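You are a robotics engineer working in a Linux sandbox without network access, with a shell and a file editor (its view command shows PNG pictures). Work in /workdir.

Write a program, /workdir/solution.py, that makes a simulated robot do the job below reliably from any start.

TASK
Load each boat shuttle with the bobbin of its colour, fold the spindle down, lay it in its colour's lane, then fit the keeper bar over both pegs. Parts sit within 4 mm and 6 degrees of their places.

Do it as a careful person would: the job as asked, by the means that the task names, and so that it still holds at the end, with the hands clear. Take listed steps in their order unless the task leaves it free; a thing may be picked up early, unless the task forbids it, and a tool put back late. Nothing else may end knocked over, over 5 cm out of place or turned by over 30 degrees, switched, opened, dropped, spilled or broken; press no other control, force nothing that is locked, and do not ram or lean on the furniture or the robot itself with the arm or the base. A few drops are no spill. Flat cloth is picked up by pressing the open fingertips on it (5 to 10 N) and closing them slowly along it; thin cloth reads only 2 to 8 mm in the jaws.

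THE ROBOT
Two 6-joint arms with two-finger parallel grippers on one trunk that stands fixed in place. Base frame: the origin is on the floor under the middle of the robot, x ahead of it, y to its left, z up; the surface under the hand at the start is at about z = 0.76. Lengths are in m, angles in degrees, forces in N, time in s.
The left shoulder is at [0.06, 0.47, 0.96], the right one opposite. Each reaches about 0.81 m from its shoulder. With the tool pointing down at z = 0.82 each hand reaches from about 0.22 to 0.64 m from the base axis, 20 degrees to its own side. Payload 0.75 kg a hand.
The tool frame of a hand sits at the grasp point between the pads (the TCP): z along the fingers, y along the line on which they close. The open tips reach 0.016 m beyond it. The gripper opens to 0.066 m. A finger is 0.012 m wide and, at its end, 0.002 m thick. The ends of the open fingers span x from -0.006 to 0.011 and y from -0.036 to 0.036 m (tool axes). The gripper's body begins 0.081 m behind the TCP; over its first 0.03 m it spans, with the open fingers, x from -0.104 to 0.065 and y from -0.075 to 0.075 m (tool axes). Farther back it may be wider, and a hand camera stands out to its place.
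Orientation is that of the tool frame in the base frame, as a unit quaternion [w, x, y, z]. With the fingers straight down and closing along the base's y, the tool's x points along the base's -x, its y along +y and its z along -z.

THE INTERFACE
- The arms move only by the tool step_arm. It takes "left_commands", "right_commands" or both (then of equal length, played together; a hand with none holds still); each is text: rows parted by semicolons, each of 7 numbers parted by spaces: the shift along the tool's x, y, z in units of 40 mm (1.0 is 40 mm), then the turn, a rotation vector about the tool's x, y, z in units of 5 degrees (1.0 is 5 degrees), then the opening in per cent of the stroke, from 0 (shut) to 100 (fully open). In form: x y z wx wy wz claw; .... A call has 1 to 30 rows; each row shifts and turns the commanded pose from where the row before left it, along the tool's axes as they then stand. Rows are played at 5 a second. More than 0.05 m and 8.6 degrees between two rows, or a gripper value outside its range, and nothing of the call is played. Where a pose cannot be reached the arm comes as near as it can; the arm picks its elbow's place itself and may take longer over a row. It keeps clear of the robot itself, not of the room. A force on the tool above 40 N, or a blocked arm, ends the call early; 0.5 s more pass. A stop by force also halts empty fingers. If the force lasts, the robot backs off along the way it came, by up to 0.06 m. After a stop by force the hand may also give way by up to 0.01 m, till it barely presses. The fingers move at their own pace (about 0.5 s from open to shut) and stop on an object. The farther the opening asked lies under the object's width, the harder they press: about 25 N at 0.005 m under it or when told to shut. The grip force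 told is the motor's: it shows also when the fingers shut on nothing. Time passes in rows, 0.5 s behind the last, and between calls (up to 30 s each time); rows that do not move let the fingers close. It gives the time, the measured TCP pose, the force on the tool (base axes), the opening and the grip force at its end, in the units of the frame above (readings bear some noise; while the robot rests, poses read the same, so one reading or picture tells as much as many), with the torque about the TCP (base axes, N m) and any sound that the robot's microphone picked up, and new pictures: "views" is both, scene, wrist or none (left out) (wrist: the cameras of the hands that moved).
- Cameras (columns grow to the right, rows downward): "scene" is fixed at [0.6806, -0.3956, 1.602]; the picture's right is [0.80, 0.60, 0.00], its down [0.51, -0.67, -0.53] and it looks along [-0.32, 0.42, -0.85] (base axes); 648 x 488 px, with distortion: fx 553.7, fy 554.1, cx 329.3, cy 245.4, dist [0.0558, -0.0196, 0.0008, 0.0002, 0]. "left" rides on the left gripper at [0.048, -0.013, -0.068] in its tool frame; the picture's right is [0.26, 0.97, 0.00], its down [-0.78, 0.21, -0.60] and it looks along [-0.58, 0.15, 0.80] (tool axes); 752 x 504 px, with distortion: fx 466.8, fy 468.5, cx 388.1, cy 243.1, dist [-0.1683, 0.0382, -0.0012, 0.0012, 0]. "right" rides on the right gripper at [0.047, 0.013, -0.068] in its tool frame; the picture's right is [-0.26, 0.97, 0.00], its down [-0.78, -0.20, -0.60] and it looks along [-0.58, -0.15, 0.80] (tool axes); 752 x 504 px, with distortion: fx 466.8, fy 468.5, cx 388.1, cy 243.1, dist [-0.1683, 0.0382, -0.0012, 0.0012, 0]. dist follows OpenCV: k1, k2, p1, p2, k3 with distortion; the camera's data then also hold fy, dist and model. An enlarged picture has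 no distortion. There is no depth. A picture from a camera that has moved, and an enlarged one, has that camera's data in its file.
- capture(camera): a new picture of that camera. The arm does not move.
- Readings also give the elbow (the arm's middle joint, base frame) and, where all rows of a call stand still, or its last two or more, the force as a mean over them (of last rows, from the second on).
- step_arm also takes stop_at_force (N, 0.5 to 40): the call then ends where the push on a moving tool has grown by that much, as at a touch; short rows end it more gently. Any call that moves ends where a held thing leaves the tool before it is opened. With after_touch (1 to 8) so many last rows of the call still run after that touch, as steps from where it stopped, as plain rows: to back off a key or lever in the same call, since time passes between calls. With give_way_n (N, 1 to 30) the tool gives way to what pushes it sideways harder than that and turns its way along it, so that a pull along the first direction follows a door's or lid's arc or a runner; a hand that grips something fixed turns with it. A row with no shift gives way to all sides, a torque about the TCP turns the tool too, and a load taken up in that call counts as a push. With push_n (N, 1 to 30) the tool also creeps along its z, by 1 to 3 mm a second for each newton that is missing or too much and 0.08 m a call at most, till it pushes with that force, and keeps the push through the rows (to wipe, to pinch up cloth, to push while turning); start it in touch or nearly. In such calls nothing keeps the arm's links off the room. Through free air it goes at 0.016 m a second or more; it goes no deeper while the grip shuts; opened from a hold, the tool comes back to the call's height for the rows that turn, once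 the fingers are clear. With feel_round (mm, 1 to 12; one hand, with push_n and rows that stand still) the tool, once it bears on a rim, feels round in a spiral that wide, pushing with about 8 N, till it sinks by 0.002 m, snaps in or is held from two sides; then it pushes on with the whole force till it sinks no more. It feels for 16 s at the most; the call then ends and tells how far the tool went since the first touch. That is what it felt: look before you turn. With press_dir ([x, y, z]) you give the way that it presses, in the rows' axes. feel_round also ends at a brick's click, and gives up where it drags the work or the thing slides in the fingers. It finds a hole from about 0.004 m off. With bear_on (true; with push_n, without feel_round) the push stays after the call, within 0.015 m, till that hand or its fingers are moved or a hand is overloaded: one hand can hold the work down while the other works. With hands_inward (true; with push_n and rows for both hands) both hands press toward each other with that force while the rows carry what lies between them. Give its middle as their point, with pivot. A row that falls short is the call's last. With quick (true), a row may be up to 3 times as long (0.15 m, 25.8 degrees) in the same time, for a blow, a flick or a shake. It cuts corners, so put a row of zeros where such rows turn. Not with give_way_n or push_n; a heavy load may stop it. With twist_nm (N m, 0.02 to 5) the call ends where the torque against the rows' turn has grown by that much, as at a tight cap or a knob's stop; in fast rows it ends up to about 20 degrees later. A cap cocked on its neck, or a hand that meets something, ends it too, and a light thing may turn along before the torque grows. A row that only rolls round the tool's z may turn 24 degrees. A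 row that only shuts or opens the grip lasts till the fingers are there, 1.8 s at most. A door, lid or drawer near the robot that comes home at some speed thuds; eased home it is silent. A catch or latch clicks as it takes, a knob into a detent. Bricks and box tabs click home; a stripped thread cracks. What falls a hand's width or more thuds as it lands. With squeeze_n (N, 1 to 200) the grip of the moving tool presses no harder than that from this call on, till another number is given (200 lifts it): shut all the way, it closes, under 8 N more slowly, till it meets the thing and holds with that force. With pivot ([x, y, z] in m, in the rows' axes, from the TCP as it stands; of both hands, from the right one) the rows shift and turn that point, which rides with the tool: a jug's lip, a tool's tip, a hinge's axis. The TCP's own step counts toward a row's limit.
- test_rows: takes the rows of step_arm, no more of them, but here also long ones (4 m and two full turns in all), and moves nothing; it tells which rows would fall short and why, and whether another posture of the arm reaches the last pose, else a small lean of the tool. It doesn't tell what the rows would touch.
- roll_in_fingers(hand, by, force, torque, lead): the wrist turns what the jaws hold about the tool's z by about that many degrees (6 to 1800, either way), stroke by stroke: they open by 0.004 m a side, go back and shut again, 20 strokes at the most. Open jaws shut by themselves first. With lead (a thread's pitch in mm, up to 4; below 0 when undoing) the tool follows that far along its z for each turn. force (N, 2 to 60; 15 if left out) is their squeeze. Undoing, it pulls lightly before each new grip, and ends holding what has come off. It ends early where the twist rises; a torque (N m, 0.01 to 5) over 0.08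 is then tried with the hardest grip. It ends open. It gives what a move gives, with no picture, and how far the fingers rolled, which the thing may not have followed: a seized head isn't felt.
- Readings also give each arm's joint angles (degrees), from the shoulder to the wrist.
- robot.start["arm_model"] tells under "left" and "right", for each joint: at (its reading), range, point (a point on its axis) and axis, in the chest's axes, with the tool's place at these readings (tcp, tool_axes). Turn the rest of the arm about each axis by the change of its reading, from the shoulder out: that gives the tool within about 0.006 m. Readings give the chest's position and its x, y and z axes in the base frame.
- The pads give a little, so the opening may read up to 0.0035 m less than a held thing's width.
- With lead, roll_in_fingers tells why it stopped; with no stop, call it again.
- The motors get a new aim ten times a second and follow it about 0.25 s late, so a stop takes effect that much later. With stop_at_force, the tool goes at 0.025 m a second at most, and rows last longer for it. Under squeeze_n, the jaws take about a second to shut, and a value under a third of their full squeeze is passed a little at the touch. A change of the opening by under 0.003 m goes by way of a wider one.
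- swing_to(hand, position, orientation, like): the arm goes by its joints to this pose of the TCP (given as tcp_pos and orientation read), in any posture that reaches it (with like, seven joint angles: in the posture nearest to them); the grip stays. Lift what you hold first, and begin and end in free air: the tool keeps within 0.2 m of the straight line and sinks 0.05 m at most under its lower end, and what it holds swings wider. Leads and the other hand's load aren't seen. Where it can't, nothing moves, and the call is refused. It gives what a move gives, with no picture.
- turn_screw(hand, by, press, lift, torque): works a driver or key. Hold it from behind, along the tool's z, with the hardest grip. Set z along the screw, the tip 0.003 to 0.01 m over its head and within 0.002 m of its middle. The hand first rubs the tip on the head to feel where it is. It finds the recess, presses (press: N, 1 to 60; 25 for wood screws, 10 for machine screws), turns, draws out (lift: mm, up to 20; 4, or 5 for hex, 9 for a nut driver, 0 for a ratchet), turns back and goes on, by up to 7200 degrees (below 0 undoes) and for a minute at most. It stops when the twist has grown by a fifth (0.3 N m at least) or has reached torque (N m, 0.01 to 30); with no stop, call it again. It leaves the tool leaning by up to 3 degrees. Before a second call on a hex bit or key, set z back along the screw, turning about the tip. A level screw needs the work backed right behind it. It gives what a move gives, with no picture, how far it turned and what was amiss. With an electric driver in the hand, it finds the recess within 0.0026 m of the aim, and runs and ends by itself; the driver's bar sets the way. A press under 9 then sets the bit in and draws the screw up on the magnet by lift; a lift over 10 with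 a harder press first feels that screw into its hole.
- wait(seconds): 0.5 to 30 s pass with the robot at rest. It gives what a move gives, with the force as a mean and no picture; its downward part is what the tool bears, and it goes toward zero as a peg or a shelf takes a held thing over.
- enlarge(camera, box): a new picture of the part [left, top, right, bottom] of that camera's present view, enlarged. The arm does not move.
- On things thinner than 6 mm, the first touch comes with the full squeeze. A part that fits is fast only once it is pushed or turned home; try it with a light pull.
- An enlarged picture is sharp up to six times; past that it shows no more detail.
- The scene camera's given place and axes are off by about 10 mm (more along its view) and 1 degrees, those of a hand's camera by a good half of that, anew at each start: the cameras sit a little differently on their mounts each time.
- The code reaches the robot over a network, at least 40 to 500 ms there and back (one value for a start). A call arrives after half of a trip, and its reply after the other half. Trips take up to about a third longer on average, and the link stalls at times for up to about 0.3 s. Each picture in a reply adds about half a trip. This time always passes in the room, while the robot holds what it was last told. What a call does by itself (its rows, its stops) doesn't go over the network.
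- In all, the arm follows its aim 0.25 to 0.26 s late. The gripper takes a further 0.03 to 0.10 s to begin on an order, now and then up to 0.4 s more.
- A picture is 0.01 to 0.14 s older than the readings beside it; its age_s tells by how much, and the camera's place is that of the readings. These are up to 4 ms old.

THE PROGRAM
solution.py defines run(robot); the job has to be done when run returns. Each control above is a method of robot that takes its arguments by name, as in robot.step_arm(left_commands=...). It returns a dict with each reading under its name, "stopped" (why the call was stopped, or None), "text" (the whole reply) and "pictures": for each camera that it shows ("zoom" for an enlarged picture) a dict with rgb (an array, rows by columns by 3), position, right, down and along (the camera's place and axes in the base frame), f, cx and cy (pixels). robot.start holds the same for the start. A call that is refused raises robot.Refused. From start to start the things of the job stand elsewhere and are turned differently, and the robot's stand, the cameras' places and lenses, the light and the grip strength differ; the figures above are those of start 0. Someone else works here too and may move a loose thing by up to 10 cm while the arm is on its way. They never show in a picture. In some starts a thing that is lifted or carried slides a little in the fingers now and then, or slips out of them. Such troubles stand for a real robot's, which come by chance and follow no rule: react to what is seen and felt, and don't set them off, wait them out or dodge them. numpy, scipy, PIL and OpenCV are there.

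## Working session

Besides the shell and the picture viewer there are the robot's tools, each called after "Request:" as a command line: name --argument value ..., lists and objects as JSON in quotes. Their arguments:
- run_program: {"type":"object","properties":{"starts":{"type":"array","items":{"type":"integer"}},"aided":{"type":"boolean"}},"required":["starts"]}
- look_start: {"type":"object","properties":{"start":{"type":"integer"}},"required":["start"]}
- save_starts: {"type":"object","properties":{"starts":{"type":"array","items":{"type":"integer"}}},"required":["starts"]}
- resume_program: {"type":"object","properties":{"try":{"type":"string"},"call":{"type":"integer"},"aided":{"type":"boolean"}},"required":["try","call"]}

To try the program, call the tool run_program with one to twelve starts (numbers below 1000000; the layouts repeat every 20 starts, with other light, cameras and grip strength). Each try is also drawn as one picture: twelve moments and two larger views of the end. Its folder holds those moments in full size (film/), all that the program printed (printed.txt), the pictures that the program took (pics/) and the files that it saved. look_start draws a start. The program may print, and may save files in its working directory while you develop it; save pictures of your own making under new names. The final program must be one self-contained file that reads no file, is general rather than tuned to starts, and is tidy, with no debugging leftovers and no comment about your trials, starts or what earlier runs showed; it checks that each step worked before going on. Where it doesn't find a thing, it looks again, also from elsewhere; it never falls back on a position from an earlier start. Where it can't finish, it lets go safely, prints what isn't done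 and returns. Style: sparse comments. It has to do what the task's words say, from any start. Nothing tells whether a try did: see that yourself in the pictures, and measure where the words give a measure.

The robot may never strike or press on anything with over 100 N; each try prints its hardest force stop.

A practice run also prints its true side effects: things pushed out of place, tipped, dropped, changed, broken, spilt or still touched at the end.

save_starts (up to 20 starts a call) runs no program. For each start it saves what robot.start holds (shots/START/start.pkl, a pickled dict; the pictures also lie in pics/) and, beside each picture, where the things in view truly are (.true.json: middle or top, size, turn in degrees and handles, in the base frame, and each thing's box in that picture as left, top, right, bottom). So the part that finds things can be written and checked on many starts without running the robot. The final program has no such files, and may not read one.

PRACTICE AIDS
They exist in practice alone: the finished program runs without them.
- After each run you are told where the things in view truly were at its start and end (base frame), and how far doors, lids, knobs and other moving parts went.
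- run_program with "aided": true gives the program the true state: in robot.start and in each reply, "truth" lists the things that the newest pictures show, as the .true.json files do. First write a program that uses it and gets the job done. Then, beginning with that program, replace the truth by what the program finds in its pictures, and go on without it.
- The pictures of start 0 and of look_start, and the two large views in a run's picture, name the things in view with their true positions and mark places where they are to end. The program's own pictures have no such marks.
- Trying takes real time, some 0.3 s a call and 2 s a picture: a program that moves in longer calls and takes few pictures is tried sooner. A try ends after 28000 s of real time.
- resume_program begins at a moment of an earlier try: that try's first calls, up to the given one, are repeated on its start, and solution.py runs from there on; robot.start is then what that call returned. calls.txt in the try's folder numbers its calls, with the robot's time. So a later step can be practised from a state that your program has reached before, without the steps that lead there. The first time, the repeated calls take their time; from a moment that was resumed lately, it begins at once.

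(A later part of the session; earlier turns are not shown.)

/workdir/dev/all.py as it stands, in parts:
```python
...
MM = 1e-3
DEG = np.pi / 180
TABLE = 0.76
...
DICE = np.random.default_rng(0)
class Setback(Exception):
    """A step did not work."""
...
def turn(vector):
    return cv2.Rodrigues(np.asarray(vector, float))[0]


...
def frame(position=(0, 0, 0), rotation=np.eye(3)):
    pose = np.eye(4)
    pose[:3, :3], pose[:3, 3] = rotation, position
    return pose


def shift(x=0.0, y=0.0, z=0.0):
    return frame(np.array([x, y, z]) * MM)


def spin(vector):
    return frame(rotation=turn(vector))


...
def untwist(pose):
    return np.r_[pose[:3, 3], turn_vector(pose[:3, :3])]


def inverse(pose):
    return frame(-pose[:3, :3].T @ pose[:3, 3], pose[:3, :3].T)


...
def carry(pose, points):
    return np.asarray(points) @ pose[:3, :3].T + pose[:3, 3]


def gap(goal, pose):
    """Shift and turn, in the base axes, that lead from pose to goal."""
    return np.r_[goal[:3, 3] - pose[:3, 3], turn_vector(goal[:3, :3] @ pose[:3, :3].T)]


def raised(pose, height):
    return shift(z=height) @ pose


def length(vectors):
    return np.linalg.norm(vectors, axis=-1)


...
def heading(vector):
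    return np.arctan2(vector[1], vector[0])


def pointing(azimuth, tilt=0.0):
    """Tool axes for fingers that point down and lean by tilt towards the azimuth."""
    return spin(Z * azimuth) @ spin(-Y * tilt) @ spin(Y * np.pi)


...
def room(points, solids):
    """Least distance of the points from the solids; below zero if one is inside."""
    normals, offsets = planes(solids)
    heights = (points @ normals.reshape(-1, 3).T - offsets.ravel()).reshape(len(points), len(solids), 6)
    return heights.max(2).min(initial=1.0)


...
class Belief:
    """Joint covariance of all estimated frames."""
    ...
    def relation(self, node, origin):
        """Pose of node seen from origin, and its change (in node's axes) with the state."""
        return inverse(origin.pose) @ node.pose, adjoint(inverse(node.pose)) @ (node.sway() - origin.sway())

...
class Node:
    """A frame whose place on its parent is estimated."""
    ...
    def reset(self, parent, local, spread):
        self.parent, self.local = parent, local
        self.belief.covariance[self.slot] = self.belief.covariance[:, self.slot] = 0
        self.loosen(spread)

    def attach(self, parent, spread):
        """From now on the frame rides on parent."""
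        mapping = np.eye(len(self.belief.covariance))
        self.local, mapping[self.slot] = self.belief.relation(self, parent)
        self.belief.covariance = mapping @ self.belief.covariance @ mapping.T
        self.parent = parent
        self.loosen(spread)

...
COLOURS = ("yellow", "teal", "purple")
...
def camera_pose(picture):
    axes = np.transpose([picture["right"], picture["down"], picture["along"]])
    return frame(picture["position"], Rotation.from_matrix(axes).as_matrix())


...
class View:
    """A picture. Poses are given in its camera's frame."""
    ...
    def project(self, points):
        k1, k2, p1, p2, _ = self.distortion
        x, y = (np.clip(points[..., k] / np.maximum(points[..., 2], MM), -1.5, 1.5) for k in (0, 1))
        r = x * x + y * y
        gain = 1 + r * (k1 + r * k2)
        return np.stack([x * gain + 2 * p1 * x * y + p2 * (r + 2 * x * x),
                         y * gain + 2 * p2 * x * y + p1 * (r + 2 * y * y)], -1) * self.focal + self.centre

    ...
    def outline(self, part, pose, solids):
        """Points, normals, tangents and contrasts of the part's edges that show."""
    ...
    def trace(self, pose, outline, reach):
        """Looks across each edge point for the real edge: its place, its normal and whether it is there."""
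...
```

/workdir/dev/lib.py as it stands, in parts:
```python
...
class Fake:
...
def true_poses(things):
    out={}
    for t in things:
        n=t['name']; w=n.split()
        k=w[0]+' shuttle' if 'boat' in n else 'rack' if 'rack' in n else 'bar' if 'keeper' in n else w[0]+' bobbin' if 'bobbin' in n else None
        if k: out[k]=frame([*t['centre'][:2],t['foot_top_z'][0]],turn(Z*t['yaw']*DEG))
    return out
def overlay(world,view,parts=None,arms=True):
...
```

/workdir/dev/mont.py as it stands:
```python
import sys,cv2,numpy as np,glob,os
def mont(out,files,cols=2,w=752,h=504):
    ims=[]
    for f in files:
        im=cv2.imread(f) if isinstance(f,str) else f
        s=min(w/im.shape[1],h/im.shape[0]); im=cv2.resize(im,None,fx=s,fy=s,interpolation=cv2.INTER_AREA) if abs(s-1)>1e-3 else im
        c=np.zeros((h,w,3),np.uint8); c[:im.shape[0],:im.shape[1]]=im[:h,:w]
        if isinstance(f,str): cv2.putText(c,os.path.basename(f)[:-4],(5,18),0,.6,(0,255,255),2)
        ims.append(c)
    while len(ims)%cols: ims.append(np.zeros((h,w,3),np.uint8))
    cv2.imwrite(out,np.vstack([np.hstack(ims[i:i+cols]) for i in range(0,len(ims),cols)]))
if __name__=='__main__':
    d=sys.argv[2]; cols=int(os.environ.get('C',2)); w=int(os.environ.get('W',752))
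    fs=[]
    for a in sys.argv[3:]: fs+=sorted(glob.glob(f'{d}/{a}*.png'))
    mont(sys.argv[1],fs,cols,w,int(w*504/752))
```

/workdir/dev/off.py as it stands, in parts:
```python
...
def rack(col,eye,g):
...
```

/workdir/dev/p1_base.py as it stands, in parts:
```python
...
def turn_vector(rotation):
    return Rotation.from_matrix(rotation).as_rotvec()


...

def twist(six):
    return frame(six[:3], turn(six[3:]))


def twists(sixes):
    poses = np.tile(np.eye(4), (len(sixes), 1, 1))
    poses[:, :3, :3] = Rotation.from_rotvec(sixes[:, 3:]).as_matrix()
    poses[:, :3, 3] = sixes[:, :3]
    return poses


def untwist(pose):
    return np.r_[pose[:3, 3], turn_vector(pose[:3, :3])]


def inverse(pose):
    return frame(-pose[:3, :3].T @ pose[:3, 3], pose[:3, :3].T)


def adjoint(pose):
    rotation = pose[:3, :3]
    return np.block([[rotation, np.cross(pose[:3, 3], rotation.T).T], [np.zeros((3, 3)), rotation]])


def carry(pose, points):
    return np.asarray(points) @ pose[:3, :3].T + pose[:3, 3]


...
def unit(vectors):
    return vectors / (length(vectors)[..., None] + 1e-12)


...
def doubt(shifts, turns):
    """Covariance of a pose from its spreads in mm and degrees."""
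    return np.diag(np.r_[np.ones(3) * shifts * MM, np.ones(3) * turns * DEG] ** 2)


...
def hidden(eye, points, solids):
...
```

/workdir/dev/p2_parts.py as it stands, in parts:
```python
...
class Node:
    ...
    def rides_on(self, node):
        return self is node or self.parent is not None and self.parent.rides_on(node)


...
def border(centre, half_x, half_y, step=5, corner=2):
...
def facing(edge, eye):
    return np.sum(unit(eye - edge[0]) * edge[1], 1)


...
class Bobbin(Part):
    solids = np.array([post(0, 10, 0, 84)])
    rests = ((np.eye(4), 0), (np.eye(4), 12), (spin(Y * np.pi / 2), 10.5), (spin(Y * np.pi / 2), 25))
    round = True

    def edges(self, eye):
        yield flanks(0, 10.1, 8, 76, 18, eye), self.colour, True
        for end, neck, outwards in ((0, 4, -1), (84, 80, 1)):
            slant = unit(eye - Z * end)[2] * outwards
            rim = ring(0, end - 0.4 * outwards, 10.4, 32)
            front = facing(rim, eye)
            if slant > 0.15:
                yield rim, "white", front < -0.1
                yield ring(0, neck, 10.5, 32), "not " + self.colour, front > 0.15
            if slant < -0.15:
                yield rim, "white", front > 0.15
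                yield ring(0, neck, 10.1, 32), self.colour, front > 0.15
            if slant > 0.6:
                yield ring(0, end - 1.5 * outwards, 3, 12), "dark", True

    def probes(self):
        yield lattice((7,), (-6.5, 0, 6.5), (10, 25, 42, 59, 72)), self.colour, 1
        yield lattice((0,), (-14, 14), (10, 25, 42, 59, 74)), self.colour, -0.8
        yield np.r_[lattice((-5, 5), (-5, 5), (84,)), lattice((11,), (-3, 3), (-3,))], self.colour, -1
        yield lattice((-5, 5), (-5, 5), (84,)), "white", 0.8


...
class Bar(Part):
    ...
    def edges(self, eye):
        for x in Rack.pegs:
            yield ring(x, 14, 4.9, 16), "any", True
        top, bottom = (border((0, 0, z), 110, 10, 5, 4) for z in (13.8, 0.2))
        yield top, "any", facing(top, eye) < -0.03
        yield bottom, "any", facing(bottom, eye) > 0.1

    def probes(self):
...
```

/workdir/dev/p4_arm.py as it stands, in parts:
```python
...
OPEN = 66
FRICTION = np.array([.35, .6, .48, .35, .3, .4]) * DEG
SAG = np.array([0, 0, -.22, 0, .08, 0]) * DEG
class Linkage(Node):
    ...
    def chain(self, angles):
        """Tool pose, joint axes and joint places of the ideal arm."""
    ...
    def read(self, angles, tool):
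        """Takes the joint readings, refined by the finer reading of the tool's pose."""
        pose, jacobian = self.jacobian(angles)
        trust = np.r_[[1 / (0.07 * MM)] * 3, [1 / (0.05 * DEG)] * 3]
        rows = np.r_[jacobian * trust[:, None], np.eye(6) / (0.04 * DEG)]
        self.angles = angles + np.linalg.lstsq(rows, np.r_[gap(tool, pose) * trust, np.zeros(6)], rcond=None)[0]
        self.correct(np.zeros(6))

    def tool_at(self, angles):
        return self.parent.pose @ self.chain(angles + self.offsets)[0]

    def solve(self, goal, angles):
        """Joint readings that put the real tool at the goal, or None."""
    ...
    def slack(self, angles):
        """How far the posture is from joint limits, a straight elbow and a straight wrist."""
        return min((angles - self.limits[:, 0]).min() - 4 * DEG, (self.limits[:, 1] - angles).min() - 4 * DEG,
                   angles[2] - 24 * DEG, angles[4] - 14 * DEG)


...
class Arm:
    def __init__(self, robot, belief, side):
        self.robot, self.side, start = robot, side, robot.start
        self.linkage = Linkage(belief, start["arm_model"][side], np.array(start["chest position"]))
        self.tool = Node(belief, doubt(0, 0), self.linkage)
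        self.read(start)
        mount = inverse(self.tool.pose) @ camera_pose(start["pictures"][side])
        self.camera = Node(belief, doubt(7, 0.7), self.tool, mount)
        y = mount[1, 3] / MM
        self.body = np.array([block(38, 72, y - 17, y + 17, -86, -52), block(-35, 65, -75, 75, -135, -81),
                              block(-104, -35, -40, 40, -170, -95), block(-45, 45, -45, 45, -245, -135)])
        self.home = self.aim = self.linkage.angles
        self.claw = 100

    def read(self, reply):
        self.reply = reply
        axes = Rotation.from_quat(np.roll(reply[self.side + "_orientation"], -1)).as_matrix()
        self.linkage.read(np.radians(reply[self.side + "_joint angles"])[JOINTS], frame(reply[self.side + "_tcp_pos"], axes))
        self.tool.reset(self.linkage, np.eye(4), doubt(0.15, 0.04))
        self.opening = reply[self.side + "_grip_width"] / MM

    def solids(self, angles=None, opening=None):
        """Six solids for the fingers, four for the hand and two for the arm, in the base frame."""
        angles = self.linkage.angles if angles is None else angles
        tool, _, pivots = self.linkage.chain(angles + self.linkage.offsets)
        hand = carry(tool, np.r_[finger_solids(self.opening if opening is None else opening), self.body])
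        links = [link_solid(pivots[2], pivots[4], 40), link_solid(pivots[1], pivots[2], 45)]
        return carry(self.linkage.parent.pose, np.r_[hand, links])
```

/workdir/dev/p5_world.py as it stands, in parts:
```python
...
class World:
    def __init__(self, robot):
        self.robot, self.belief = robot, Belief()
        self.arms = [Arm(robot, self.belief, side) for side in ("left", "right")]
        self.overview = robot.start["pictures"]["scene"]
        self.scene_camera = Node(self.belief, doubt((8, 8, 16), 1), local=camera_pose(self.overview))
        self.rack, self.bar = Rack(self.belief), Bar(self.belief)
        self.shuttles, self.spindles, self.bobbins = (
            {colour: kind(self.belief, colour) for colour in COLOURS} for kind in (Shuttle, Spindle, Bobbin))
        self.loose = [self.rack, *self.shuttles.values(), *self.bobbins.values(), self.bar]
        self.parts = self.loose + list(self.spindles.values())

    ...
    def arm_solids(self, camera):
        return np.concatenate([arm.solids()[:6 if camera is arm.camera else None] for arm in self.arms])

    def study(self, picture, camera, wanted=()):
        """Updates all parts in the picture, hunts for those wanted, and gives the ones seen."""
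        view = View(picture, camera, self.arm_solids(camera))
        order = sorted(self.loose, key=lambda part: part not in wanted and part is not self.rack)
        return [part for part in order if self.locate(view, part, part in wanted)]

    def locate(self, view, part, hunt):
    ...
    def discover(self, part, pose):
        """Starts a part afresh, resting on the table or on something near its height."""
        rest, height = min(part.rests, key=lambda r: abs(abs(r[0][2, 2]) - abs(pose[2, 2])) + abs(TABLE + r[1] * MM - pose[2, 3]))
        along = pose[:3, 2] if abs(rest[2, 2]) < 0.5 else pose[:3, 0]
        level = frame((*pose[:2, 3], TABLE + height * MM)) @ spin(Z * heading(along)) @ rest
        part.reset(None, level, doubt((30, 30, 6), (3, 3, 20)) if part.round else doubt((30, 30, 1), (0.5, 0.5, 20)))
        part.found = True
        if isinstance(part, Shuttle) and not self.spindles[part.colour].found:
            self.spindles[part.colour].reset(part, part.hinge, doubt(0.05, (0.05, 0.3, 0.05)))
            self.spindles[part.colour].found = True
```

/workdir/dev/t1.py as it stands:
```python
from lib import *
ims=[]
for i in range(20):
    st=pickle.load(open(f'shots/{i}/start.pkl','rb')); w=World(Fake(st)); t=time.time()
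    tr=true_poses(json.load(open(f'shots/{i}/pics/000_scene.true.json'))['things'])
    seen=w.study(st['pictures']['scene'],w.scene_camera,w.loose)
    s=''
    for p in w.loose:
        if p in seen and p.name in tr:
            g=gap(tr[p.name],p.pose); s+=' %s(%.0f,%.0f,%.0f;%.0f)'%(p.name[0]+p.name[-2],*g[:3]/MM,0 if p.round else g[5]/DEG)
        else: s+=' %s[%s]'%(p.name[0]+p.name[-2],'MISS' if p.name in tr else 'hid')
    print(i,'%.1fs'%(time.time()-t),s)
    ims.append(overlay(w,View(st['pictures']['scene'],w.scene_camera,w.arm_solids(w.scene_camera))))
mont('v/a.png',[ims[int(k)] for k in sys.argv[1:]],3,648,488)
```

View /workdir/v/a.png

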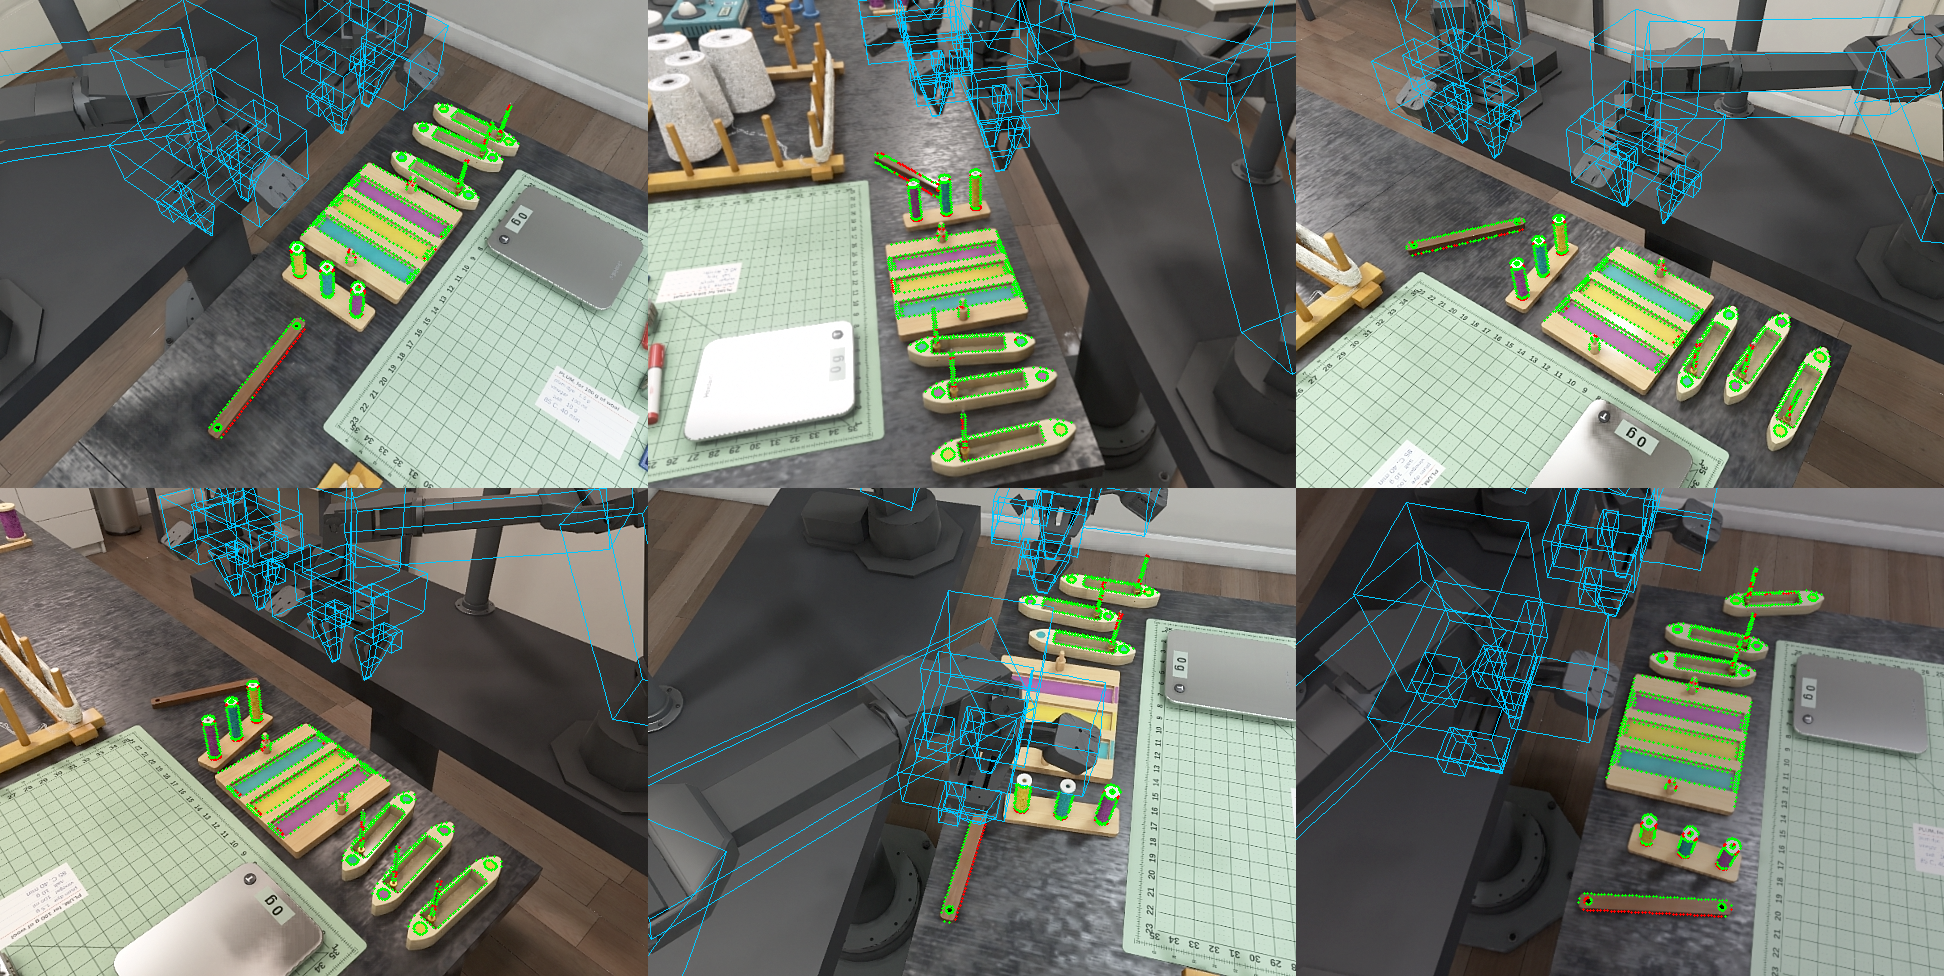

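```bash
cd /workdir && python3 - <<'EOF'
import re
s=open('dev/p2_parts.py').read()
s=s.replace('''        top, bottom = (border((0, 0, z), 110, 10, 5, 4) for z in (13.8, 0.2))
        yield top, "any", facing(top, eye) < -0.03
        yield bottom, "any", facing(bottom, eye) > 0.1
''','''        top, bottom = border((0, 0, 13.8), 110, 10, 5, 4), border((0, 0, 0.2), 110, 10, 14, 4)
        yield top, "any", True
        yield bottom, "any", facing(bottom, eye) > 0.15
''')
s=s.replace("rests = ((np.eye(4), 0), (np.eye(4), 12), (spin(Y * np.pi / 2), 10.5), (spin(Y * np.pi / 2), 25))","rests = ((np.eye(4), 10), (spin(Y * np.pi / 2), 10.5), (spin(Y * np.pi / 2), 25))")
open('dev/p2_parts.py','w').write(s)
s=open('dev/p4_arm.py').read()
s=s.replace('''        self.home = self.aim = self.linkage.angles
        self.claw = 100
''','''        self.home = self.aim = self.angles
        self.leads = np.array([SAG - FRICTION, SAG + FRICTION])
        self.claw = 100

    @property
    def angles(self):
        return self.linkage.angles
''')
s=s.replace("angles = self.linkage.angles if angles is None else angles","angles = self.angles if angles is None else angles")
s+='''
    def line(self, goals, angles=None):
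        """Postures along straight lines through the tool poses, or None."""
        path = [self.angles if angles is None else angles]
        for goal in goals:
            start = self.linkage.tool_at(path[-1])
            way = gap(goal, start)
            count = int(max(length(way[:3]) / (15 * MM), length(way[3:]) / (5 * DEG))) + 1
            for share in np.arange(1, count + 1) / count:
                pose = frame(start[:3, 3] + share * way[:3], turn(share * way[3:]) @ start[:3, :3])
                angles = self.linkage.solve(pose, path[-1])
                if angles is None or np.abs(angles - path[-1]).max() > 25 * DEG:
                    return None
                path.append(angles)
        return path

    def posture(self, goal):
        """Joint readings for the goal with the elbow up and the wrist bent down, or None."""
        wrist = carry(goal, (0, 0, -0.2)) - self.linkage.pivots[1]
        if length(wrist) > 0.62:
            return None
        seed = self.home + np.r_[(heading(wrist) - heading(self.linkage.end[:3, 3] - self.linkage.pivots[1]))
                                 * np.sign(self.linkage.axes[0, 2]), np.zeros(5)]
        seed[5] += untwist(inverse(self.linkage.tool_at(seed)) @ goal)[5] * np.sign(self.linkage.axes[5] @ self.linkage.end[:3, 2])
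        return self.linkage.solve(goal, seed)

    def paced(self, path, pace):
        """The path in rows of at most pace mm, with a gentle start and end."""
        poses = [self.linkage.chain(angles)[0] for angles in path]
        steps = [max(length(gap(b, a)[:3]) / (pace * MM), length(gap(b, a)[3:]) / (pace * 0.2 * DEG),
                     np.abs(qb - qa).max() / (pace * 0.2 * DEG))
                 for a, b, qa, qb in zip(poses, poses[1:], path, path[1:])]
        marks = np.r_[0, np.cumsum(steps)]
        speeds = np.ones(int(marks[-1] + 1.5))
        speeds[[0, -1]] = 0.5
        times = np.cumsum(speeds) / speeds.sum() * marks[-1]
        return np.transpose([np.interp(times, marks, joint) for joint in np.transpose(path)])

    def follow(self, path, pace=30, free=True):
        """Moves along the postures. Each joint is led by its friction, which is learnt in free air."""
        aims, last, ways = [], self.angles, np.zeros(6)
        for angles in self.paced(path, pace):
            moving = np.abs(angles - last) > 0.05 * DEG
            ways, last = np.where(moving, np.sign(angles - last), ways), np.where(moving, angles, last)
            lead = np.choose(ways.astype(int) + 1, (self.leads[0], self.leads.mean(0), self.leads[1]))
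            aims.append(angles + lead)
        self.play(aims)
        if free:
            error = np.clip(aims[-1] - self.angles - lead, -DEG, DEG) * np.abs(ways)
            self.leads += error * np.where([ways < 0, ways > 0], 0.5, 0.3)

    def play(self, aims, **options):
        for first in range(0, len(aims), 30):
            poses = [self.linkage.chain(angles)[0] for angles in [self.aim, *aims[first:first + 30]]]
            rows = [untwist(inverse(a) @ b) / np.repeat([40 * MM, 5 * DEG], 3) for a, b in zip(poses, poses[1:])]
            text = ";".join(" ".join(f"{value:.5f}" for value in (*row, self.claw)) for row in rows)
            self.read(self.robot.step_arm(**{self.side + "_commands": text}, views="none", **options))
            self.aim = aims[first:first + 30][-1]
            if self.reply["stopped"]:
                self.aim = self.angles + self.leads.mean(0)
                raise Setback(f"the {self.side} arm stopped: {self.reply['stopped']}")

    def go(self, *goals, pace=20, free=True):
        path = self.line(goals)
        if path is None:
            raise Setback(f"the {self.side} arm cannot reach")
        self.follow(path, pace, free)

    def miss(self, goal, points):
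        """Offsets, in mm, of points that ride on the tool from where they would be at the goal."""
        return (carry(self.tool.pose, points) - carry(goal, points)) / MM

    def settle(self, goal, tolerance, points=((0, 0, 0),), tries=6):
        """Goes to the goal and nudges till the points are within tolerance (mm across; twice that in height)."""
        for _ in range(tries):
            if length(self.miss(goal, points) * (1, 1, 0.5)).max() < tolerance:
                return True
            self.go(goal)
        return length(self.miss(goal, points) * (1, 1, 0.5)).max() < tolerance

    def grip(self, opening, rows=1):
        self.claw = np.clip(100 * opening / OPEN, 0, 100)
        self.play([self.aim] * rows)
'''
open('dev/p4_arm.py','w').write(s)
EOF
cat > dev/p6_plan.py <<'EOF'


# ---------------------------------------------------------------- keeping clear

class Surroundings:
    """What an arm, with all that it holds, has to keep clear of. Distances are in mm."""

    def __init__(self, world, arm, spared=()):
        self.arm = arm
        parts = [p for p in world.parts if p.found and not any(p.rides_on(s) for s in (arm.tool, *spared))]
        others = [other.solids() for other in world.arms if other is not arm]
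        self.solids = np.concatenate([carry(p.pose, p.solids) for p in parts] + others)
        self.points = np.concatenate([carry(p.pose, p.skin) for p in parts] + [s.reshape(-1, 3) for s in others])
        self.load = [carry(inverse(arm.tool.pose) @ p.pose, p.solids) for p in world.parts if p.rides_on(arm.tool)]

    def distances(self, solids):
        corners = solids.reshape(-1, 3)
        near = ((self.points > corners.min(0) - 0.04) & (self.points < corners.max(0) + 0.04)).all(1)
        return min(room(self.points[near], solids), room(corners, self.solids), corners[:, 2].min() - TABLE) / MM

    def clearance(self, angles, opening=None):
        """For the fingers and for the rest of the arm."""
        solids = self.arm.solids(angles, opening)
        return self.distances(solids[:6]), min(self.distances(solids[6:]), (solids[6:, :, 2].min() - TABLE) / MM - 15)

    def least(self, angles):
        load = [self.distances(carry(self.arm.linkage.tool_at(angles), solids)) for solids in self.load]
        return min(*self.clearance(angles), *load)

    def route(self, goal):
        """The lowest clear way to the posture: up by the shoulder, across and down."""
        start = self.arm.angles
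        needed = min(15, self.least(start) - 2, self.least(goal) - 2)
        for lift in (0, 3, 6, 10, 14, 19, 25, 32):
            top = min(self.arm.linkage.tool_at(angles)[2, 3] for angles in (start, goal)) + lift * 8 * MM
            corners = [start]
            for angles in (start, goal):
                rise = max(0, top - self.arm.linkage.tool_at(angles)[2, 3]) / (8 * MM) * DEG
                corners.append(angles - rise * np.eye(6)[1])
            corners.append(goal)
            path = [start] + [angles for a, b in zip(corners, corners[1:])
                              for angles in np.linspace(a, b, int(np.abs(b - a).max() / (2.5 * DEG)) + 2)[1:]]
            if all(self.least(angles) >= needed for angles in DICE.permutation(path)):
                return path
        raise Setback(f"the {self.arm.side} arm finds no clear way")
EOF
cat > dev/t2.py <<'EOF'
from lib import *
def true_world(i):
    st=pickle.load(open(f'shots/{i}/start.pkl','rb')); w=World(Fake(st)); tr={}
    for c in('scene','left','right'): tr.update(true_poses(json.load(open(f'shots/{i}/pics/000_{c}.true.json'))['things']))
    for p in w.loose:
        if p.name in tr: w.discover(p,tr[p.name]); p.local=tr[p.name]
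    return w
if __name__=='__main__':
  for i in range(20):
    w=true_world(i); arm=w.arms[1]; res=[]
    for off in(0,20,40,60,75):
        ok=[]
        for tilt in(0,10,-10,20,-20,30,-30):
            for sg,fl,gf in itertools.product((1,-1),(0,1),(0,1)):
                g=shift(sg*off,0,3)@pointing(fl*np.pi,tilt*DEG)@shift(z=-16)
                a=arm.posture(w.bar.pose@g)
                if a is None: continue
                G=w.rack.pose@shift(z=39)@spin(Z*np.pi*gf)@g
                b=arm.posture(G)
                if b is None or arm.posture(raised(G,35)) is None: continue
                ok.append((tilt,round(min(arm.linkage.slack(a),arm.linkage.slack(b))/DEG)))
        res.append((off,sorted(set(ok),key=lambda t:-t[1])[:2]))
    print(i,w.rack.pose[:2,3],w.bar.pose[:2,3],round(heading(w.bar.pose[:3,0])/DEG),[r for r in res if r[1]][:3])
EOF
time python3 dev/t2.py
```

```text
0 [0.41 0.1 ] [ 0.41 -0.24] -87 [(0, [(-30, 6), (30, 6)]), (20, [(-30, 11), (30, 11)]), (40, [(-30, 15), (30, 15)])]
1 [0.43 0.13] [ 0.39 -0.2 ] 20 []
2 [0.45 0.12] [ 0.46 -0.23] -50 [(40, [(-30, 2), (30, 2)]), (60, [(30, 7), (-30, 7)]), (75, [(30, 10), (-30, 10)])]
3 [0.4  0.11] [ 0.44 -0.24] 129 [(0, [(-30, 5), (30, 5)]), (20, [(-30, 10), (30, 10)]), (40, [(-30, 14), (30, 14)])]
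4 [0.38 0.1 ] [ 0.41 -0.21] -157 [(0, [(-30, 11), (-20, 2)]), (20, [(-20, 9), (-30, 8)]), (40, [(-20, 13), (10, 4)])]
5 [0.36 0.12] [ 0.35 -0.21] 143 [(0, [(30, 12), (-30, 12)]), (20, [(-30, 16), (30, 16)]), (40, [(30, 19), (-30, 19)])]
6 [0.36 0.08] [ 0.38 -0.28] -38 [(0, [(-30, 3), (30, 3)]), (20, [(30, 5), (-30, 5)]), (40, [(-30, 7), (30, 7)])]
7 [0.4  0.13] [ 0.46 -0.22] -152 [(40, [(20, 1), (-20, 1)]), (60, [(20, 0), (-20, 0)])]
8 [0.41 0.1 ] [ 0.38 -0.21] -27 [(0, [(-30, 8), (30, 8)]), (20, [(-30, 12), (30, 12)]), (40, [(-30, 16), (30, 16)])]
9 [0.41 0.1 ] [ 0.39 -0.23] -23 [(0, [(-30, 5), (30, 5)]), (20, [(30, 10), (-30, 10)]), (40, [(-30, 14), (30, 14)])]
10 [0.45 0.17] [ 0.45 -0.16] 28 []
11 [0.39 0.17] [ 0.31 -0.09] -95 [(40, [(-30, 2), (30, 2)]), (60, [(30, 7), (-30, 7)]), (75, [(30, 7), (-30, 7)])]
12 [0.35 0.13] [ 0.39 -0.22] 118 [(0, [(-30, 9), (30, 9)]), (20, [(-30, 14), (30, 14)]), (40, [(-30, 17), (30, 17)])]
13 [0.4  0.13] [ 0.34 -0.22] 89 [(0, [(-30, 5), (30, 5)]), (20, [(-30, 10), (30, 10)]), (40, [(-30, 15), (30, 15)])]
14 [0.39 0.1 ] [ 0.4  -0.21] -14 [(0, [(-30, 10), (30, 10)]), (20, [(-30, 14), (30, 14)]), (40, [(30, 18), (-30, 18)])]
15 [0.36 0.08] [ 0.38 -0.26] -53 [(0, [(-30, 18), (30, 18)]), (20, [(-30, 21), (30, 21)]), (40, [(30, 24), (-30, 24)])]
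16 [0.45 0.08] [ 0.4  -0.29] 117 [(0, [(-30, 1), (30, 1)]), (20, [(30, 7), (-30, 7)]), (40, [(-30, 11), (30, 11)])]
17 [0.44 0.08] [ 0.44 -0.2 ] 8 [(0, [(30, 7), (-30, 7)]), (20, [(30, 6), (-30, 6)]), (40, [(-20, 10), (20, 10)])]
18 [0.4  0.17] [ 0.41 -0.12] -25 [(40, [(-30, 3), (30, 3)]), (60, [(-30, 9), (30, 9)]), (75, [(30, 13), (-30, 13)])]
19 [0.4  0.06] [ 0.41 -0.29] -38 [(0, [(-30, 17), (30, 17)]), (20, [(30, 21), (-30, 21)]), (40, [(30, 23), (-30, 23)])]
real	0m19.379s
user	0m19.232s
sys	0m0.104s
```

```bash
cd /workdir
python3 - <<'EOF'
s=open('dev/p1_base.py').read()
a=s.index('def twist(six):'); b=s.index('def inverse(pose):')
s=s[:a]+'''def twists(sixes):
    """Poses reached by screw motions, each given as shift and turn."""
    shifts, turns = sixes[:, :3], sixes[:, 3:]
    angles = length(turns)[:, None] + 1e-4
    swept = np.cross(turns, shifts)
    poses = np.tile(np.eye(4), (len(sixes), 1, 1))
    poses[:, :3, :3] = Rotation.from_rotvec(turns).as_matrix()
    poses[:, :3, 3] = (shifts + swept * (1 - np.cos(angles)) / angles ** 2
                       + np.cross(turns, swept) * (angles - np.sin(angles)) / angles ** 3)
    return poses


def twist(six):
    return twists(six[None])[0]


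def untwist(pose):
    turns = turn_vector(pose[:3, :3])
    swept = np.cross(turns, pose[:3, 3])
    return np.r_[pose[:3, 3] - swept / 2 + np.cross(turns, swept) / 12, turns]


'''+s[b:]
open('dev/p1_base.py','w').write(s)
s=open('dev/p4_arm.py').read()
s=s.replace("rows = [untwist(inverse(a) @ b) / np","rows = [gap(inverse(a) @ b, np.eye(4)) / np")
s=s.replace('def play(self, aims, **options):','def play(self, aims, views="none"):').replace('views="none", **options))','views=views))')
open('dev/p4_arm.py','w').write(s)
s=open('dev/p5_world.py').read()
s=s.replace('''        self.overview = robot.start["pictures"]["scene"]
        self.scene_camera = Node(self.belief, doubt((8, 8, 16), 1), local=camera_pose(self.overview))
''','''        overview = robot.start["pictures"]["scene"]
        self.scene_camera = Node(self.belief, doubt((8, 8, 16), 1), local=camera_pose(overview))
        self.overview = View(overview, self.scene_camera, self.arm_solids(self.scene_camera))
''')
s=s.replace('''    def study(self''','''    def glance(self, arm, *wanted):
        arm.play([arm.aim], views="wrist")
        return self.study(arm.reply["pictures"][arm.side], arm.camera, wanted)

    def scan(self, *wanted):
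        return self.study(self.robot.capture(camera="scene")["pictures"]["scene"], self.scene_camera, wanted)

    def zoom(self, points, *wanted):
        """Enlarges the scene picture round the points."""
        pixels = self.overview.project(carry(inverse(self.scene_camera.pose), points))
        size = self.overview.size
        half = size / 2 * np.clip(((np.ptp(pixels, axis=0) + 30) / size).max(), 1 / 6, 1)
        middle = np.clip((pixels.min(0) + pixels.max(0)) / 2, half, size - half)
        box = [int(value) for value in (*(middle - half), *(middle + half))]
        return self.study(self.robot.enlarge(camera="scene", box=box)["pictures"]["zoom"], self.scene_camera, wanted)

    def inspect(self, *parts):
        return self.zoom(np.concatenate([carry(part.pose, part.skin) for part in parts]), *parts)

    def study(self''')
s=s.replace("order = sorted(self.loose, key=lambda part: part not in wanted and part is not self.rack)","order = sorted(self.loose, key=lambda part: (part.round, part not in wanted and part is not self.rack))")
s=s.replace("if self.locate(view, part, part in wanted)]","if self.locate(view, part, part in wanted and part.parent is None)]")
s=s.replace("doubt((30, 30, 6), (3, 3, 20)) if part.round","doubt((30, 30, 6), (3, 3, 0)) if part.round")
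open('dev/p5_world.py','w').write(s)
EOF
cat > dev/p7_job.py <<'EOF'


# ---------------------------------------------------------------- the job

HALF_TURNS = (np.eye(4), spin(Z * np.pi))


def backed(tool, distance=55):
    """The pose from which the tool comes in."""
    return frame(unit(Z - tool[:3, 2]) * distance * MM) @ tool


def pinch(x, depth, azimuth, tilt):
    """Grasp whose fingertips reach down to the given height on the part's middle line."""
    return shift(x, 0, depth + 6 * abs(np.sin(tilt * DEG))) @ pointing(azimuth * DEG, tilt * DEG) @ shift(z=-16)


class Job:
    def __init__(self, robot):
        self.world = World(robot)
        self.left, self.right = self.world.arms

    # ------------------------------------------------------------ getting about

    def travel(self, arm, tool, pace=32):
        angles = arm.posture(tool)
        if angles is None:
            raise Setback(f"the {arm.side} arm cannot reach")
        arm.follow(Surroundings(self.world, arm).route(angles), pace)

    def park(self, arm):
        shoulder = arm.linkage.pivots[1]
        self.travel(arm, frame((shoulder[0] + 0.22, shoulder[1], TABLE + 0.28)) @ pointing(0))

    def cost(self, around, tool, opening, lift):
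        """How awkward a tool pose is, with the way in from lift mm above; infinite if it can't be had."""
        arm = around.arm
        angles = arm.posture(tool)
        above = None if angles is None else arm.linkage.solve(raised(tool, lift), angles)
        if above is None:
            return np.inf
        fingers, body = around.clearance(angles, opening)
        if fingers < 0.5 or body < 4:
            return np.inf
        slack = min(arm.linkage.slack(angles), arm.linkage.slack(above)) / DEG
        blind = hidden(self.world.scene_camera.pose[:3, 3], raised(tool, -40)[None, :3, 3], arm.solids(angles, opening))[0]
        return max(0, 20 - slack) + max(0, 4 - fingers) + max(0, 18 - body) + 6 * blind + abs(angles[5]) + abs(angles[3])

    def choose(self, arm, part, grasps, goals, opening, lift):
        """The best of the (penalty, grasp) for taking the part and setting it at one of the goals, or None."""
        around = Surroundings(self.world, arm, [part])
        options = [(penalty + self.cost(around, part.pose @ grasp, opening, 50), grasp) for penalty, grasp in grasps]
        least, best = np.inf, None
        for cost, grasp in sorted(options, key=lambda option: option[0]):
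            if cost >= least:
                break
            cost += min(self.cost(around, goal @ grasp, opening, lift) for goal in goals)
            if cost < least:
                least, best = cost, grasp
        return best

    def best_seat(self, arm, part, base, seats, opening, lift):
        """The seat on base that the arm can best bring the held part to."""
        around = Surroundings(self.world, arm)
        costs = [self.cost(around, base.pose @ seat @ inverse(part.local), opening, lift) for seat in seats]
        if np.isinf(min(costs)):
            raise Setback(f"the {part.name} cannot be brought to its place as it is held")
        return seats[np.argmin(costs)]

    # ------------------------------------------------------------ finding things

    def look_at(self, arm, point, swing=0, tilt=0, distance=260, wanted=()):
        """Turns the hand camera on a point; swing is the view's turn away from the arm's direction."""
        camera = arm.camera.local
        target = carry(camera, unit(np.array([0, -0.2, 1])) * distance * MM)
        azimuth = heading(point - arm.linkage.pivots[1]) + swing * DEG
        around = Surroundings(self.world, arm)
        for lean in (0, 12, -12, 24, 36):
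            tool = frame(point) @ pointing(azimuth, (tilt + lean) * DEG) @ inverse(frame(target))
            angles = arm.posture(tool)
            if angles is not None and min(around.clearance(angles)) > 30 and tool[2, 3] > TABLE + 0.12:
                arm.follow(around.route(angles), 32)
                return self.world.glance(arm, *wanted)
        return []

    def calibrate(self, arm, looks):
        for part, swing, tilt in looks:
            self.look_at(arm, part.pose[:3, 3], swing, tilt, wanted=[part])

    def survey(self):
        world = self.world
        for arm in world.arms:
            self.park(arm)
        world.scan(*world.loose)
        world.inspect(world.rack, *world.shuttles.values())
        world.inspect(world.rack, world.bar, *world.bobbins.values())

    # ------------------------------------------------------------ taking and leaving

    def pick(self, arm, part, grasps, goals, width, opening, lift):
        world = self.world
        arm.claw = 100 * opening / OPEN
        for _ in range(4):
            grasp = self.choose(arm, part, grasps, goals(), opening, lift)
            if grasp is None:
                raise Setback(f"the {arm.side} hand finds no grasp on the {part.name}")
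            planned = part.pose @ grasp
            self.travel(arm, backed(planned))
            if part not in world.glance(arm, part) + world.inspect(part):
                raise Setback(f"the {part.name} is not where it was")
            way = gap(part.pose @ grasp, planned)
            if length(way[:3]) < 8 * MM and length(way[3:]) < 6 * DEG:
                break
        arm.go(backed(part.pose @ grasp, 25), part.pose @ grasp)
        world.glance(arm, part)
        arm.settle(part.pose @ grasp, 1.3, tries=3)
        arm.grip(0, 2)
        if not -5 < arm.opening - width < 2:
            raise Setback(f"the fingers missed the {part.name}")
        part.attach(arm.tool, doubt(1.5, 2))

    def release(self, arm, part, parent, opening):
        arm.grip(opening, 2)
        part.attach(parent, doubt(2, 2))

    # ------------------------------------------------------------ the steps

    def load(self, colour):
        world, arm = self.world, self.left
        bobbin, spindle, shuttle = world.bobbins[colour], world.spindles[colour], world.shuttles[colour]
        grasps = [(abs(tilt - 20) / 4, shift(z=62) @ pointing(azimuth * DEG, tilt * DEG) @ shift(z=-4))
                  for tilt in (20, 30, 40, 50, 60) for azimuth in range(0, 360, 20)]
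        seats = [shift(z=spindle.collar) @ spin(Z * azimuth * DEG) for azimuth in range(0, 360, 20)]
        self.pick(arm, bobbin, grasps, lambda: [spindle.pose @ seat for seat in seats], 20, 44, 95)
        arm.go(raised(arm.tool.pose, 40), free=False)
        world.glance(arm, bobbin)
        seat = self.best_seat(arm, bobbin, spindle, seats, 30, 95)

        def at(depth):
            return spindle.pose @ shift(z=spindle.tip - spindle.collar - depth) @ seat @ inverse(bobbin.local)

        self.travel(arm, at(-20))
        world.glance(arm, shuttle, bobbin)
        world.inspect(shuttle, bobbin)
        arm.go(at(-6))
        world.glance(arm, shuttle, bobbin)
        world.inspect(spindle, bobbin)
        mouth = [bobbin.local[:3, 3]]
        arm.settle(at(-4), 1.2, mouth)
        for depth in (8, 25, 55, 83):
            arm.go(at(depth), pace=6, free=False)
            note("depth", depth, arm.miss(at(depth), mouth), arm.reply["left_contact_force"])
            if arm.miss(at(depth), mouth)[0, 2] > 5:
                raise Setback(f"the {bobbin.name} does not slide on")
        world.inspect(shuttle, bobbin)
        self.release(arm, bobbin, spindle, 34)
        arm.go(backed(arm.tool.pose, 45))
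        world.glance(arm, shuttle, bobbin)
        note("seat", bobbin.local[:3, 3] / MM)

    def fold(self, colour):
        world, arm = self.world, self.left
        bobbin, spindle, shuttle = world.bobbins[colour], world.spindles[colour], world.shuttles[colour]
        around = Surroundings(world, arm, [spindle])

        def touch(angle, hold, off=0):
            """Tool pose with the leading corner of the fingertips on the bobbin's back."""
            corner = (shuttle.hinge @ spin(Y * angle * DEG) @ shift(-9.5 - off, 0, 78))[:3, 3]
            return shuttle.pose @ frame(corner) @ hold

        holds = [(abs(tilt) / 4, spin(-Y * tilt * DEG) @ shift(-6, 0, 16) @ half @ pointing(0))
                 for tilt in (0, 15, -15) for half in HALF_TURNS]
        cost, hold = min(((penalty + self.cost(around, touch(0, hold, 14), 7, 30) + self.cost(around, touch(90, hold), 7, 30), hold)
                          for penalty, hold in holds), key=lambda option: option[0])
        if np.isinf(cost):
            raise Setback(f"the {spindle.name} is out of reach")
        arm.claw = 100 * 7 / OPEN
        self.travel(arm, raised(touch(0, hold, 14), 35))
        world.inspect(shuttle, bobbin)
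        arm.go(touch(0, hold, 14))
        arm.settle(touch(0, hold, 12), 1.5, tries=3)
        for angles in ((0, 10, 20), (30, 40, 50), (60, 70, 80), (85, 92)):
            arm.go(*[touch(angle, hold) for angle in angles], pace=8, free=False)
            spindle.reset(shuttle, shuttle.hinge @ spin(Y * min(90, angles[-1]) * DEG), doubt(0.05, (0.05, 20, 0.05)))
            world.inspect(shuttle, bobbin)
            note("fold", angles, turn_vector(spindle.local[:3, :3]) / DEG, arm.miss(touch(angles[-1], hold), [0 * X]),
                 arm.reply["left_contact_force"])
        arm.go(raised(arm.tool.pose, 60))
        arm.claw = 100
        world.glance(arm, shuttle, bobbin)
        note("folded", turn_vector(spindle.local[:3, :3]) / DEG, bobbin.local[:3, 3] / MM)

    def work(self):
        world = self.world
        self.survey()
        self.calibrate(self.left, [(world.shuttles["teal"], 0, 0), (world.rack, 0, 10), (world.rack, 70, -10),
                                   (world.rack, -60, 0), (world.shuttles["purple"], -80, 20)])
        for colour in COLOURS:
            self.load(colour)
            self.fold(colour)


def run(robot):
    Job(robot).work()
EOF
cat > dev/dbg.py <<'EOF'


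# ================= development wrapper
import pickle, time, traceback, os
np.set_printoptions(precision=2, suppress=True, linewidth=220)
_log = open('log.txt', 'w'); _S = dict(n=0, clock=0, pic=0, truth={}, t0=time.process_time()); _rec = []
def note(*a): print('%3d %5.0f' % (_S['n'], _S['clock']), *a, file=_log, flush=True)
def _overlay(world, view):
    im = np.ascontiguousarray((view.rgb ** .8 * 255).astype('u1')[:, :, ::-1]); ci = inverse(view.camera.pose)
    for p in world.parts:
        if not p.found: continue
        so = carry(ci, np.concatenate([carry(o.pose, o.solids) for o in world.parts if o.found and o is not p] + [world.arm_solids(view.camera)]))
        pose = ci @ p.pose; o = view.outline(p, pose, so)
        if len(o[0]) == 0: continue
        reach = max(2, .7 * view.focal[0] * MM / max(length(pose[:3, 3]), .08))
        px, ac, th = view.trace(pose, o, reach); uv = view.project(carry(pose, o[0])); hit = th & (np.abs(((px - uv) * ac).sum(1)) < .35 * reach)
        for (u, v), h in zip(uv, hit): cv2.circle(im, (int(round(u)), int(round(v))), 1, (0, 255, 0) if h else (0, 0, 255), -1)
    return im
class _Robot:
    def __init__(s, r): s.r = r; s.start = r.start; s.Refused = r.Refused; _rec.append(('start', {}, r.start))
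    def __getattr__(s, name):
        def call(**kw):
            out = getattr(s.r, name)(**kw); _S['n'] += 1; _S['clock'] = out.get('clock', _S['clock'])
            _rec.append((name, kw, {k: v for k, v in out.items() if k != 'pictures'}))
            if out.get('stopped'): note('STOPPED', out['stopped'])
            for line in out.get('text', '').splitlines():
                if any(w in line.lower() for w in ('sound', 'thud', 'click', 'short', 'heard')): note('TEXT', line[:200])
            return out
        return call
_study = World.study
def study(self, picture, camera, wanted=(), *a, **k):
    _S['seen'] = []
    before = {p.name: p.pose for p in self.parts if p.found}
    r = _study(self, picture, camera, wanted, *a, **k); _S['pic'] += 1
    cam = 'scene' if camera is self.scene_camera else 'left' if camera is self.arms[0].camera else 'right'
    note('  pic', cam, ' '.join(_S['seen']), *['MISS:' + p.name for p in wanted if p not in r and p in self.loose])
    os.makedirs('ov', exist_ok=True)
    cv2.imwrite('ov/%03d_%s.jpg' % (_S['n'], cam), _overlay(self, View(picture, camera, self.arm_solids(camera))), [1, 88])
    return r
World.study = study
_observe = Belief.observe
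def observe(self, node, origin, seen, weight):
    e = self.relation(node, origin)[0]; chi = self.surprise(node, origin, seen, weight); b = _S.get('best')
    d = untwist(inverse(e) @ seen)
    _S.setdefault('seen', []).append('%s[%d/%d x%.0f%s %.1fmm %.1fd]' % (''.join(w[:2] for w in node.name.split()), b.hits, b.points, chi, '!' if _S.pop('loose', 0) else '', length(d[:3]) / MM, length(d[3:]) / DEG))
    _observe(self, node, origin, seen, weight)
Belief.observe = observe
_surprise = Belief.surprise
def surprise(self, *a):
    c = _surprise(self, *a)
    if c > 30: _S['loose'] = 1
    return c
Belief.surprise = surprise
_best = World.best_fit
def best_fit(self, *a, **k):
    _S['best'] = _best(self, *a, **k); _S.pop('loose', 0); return _S['best']
World.best_fit = best_fit
def _wrap(cls, name):
    f = getattr(cls, name)
    def g(self, *a, **k):
        note(name, *[getattr(x, 'name', getattr(x, 'side', x)) for x in a if isinstance(x, (str, Part, Arm))])
        try: return f(self, *a, **k)
        except Setback as e:
            if not hasattr(e, 'told'): e.told = 1; note('SETBACK', name, e)
            raise
    setattr(cls, name, g)
for _n in [n for n, f in vars(Job).items() if callable(f) and n[0] != '_' and n not in ('cost', 'travel', 'choose', 'best_seat') and not n.startswith('is_')]: _wrap(Job, _n)
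_settle = Arm.settle
def settle(self, goal, tolerance, points=((0, 0, 0),), *a, **k):
    n = _S['n']; r = _settle(self, goal, tolerance, points, *a, **k); note('  settle', _S['n'] - n, r, self.miss(goal, points).ravel()); return r
Arm.settle = settle
_grip = Arm.grip
def grip(self, *a, **k):
    _grip(self, *a, **k); note('  grip', a, '->', round(self.opening, 1), self.reply[self.side + '_finger_force'], 'tilt %.0f' % np.degrees(np.arccos(-self.tool.pose[2, 2])), 'q', np.round(self.angles / DEG))
Arm.grip = grip
_run = run
def run(robot):
    try: _run(_Robot(robot))
    except Exception:
        note(traceback.format_exc()); print(traceback.format_exc()[-300:])
    note('END cpu %.0f pics %d' % (time.process_time() - _S['t0'], _S['pic']))
    pickle.dump(_rec, open('rec.pkl', 'wb'))
EOF
cat > mk.sh <<'EOF'
#!/bin/sh
# mk.sh [final]
cd /workdir
if [ "$1" = final ]; then cat dev/p[0-9]_*.py | grep -v '^ *note(' > solution.py; else cat dev/p[0-9]_*.py dev/dbg.py $1 > solution.py; fi
python3 -m py_compile solution.py && wc -l solution.py
EOF
chmod +x mk.sh; ./mk.sh; python3 dev/t1.py 0 | cut -c1-200 | grep -c MISS
```

```text
1217 solution.py
4
```

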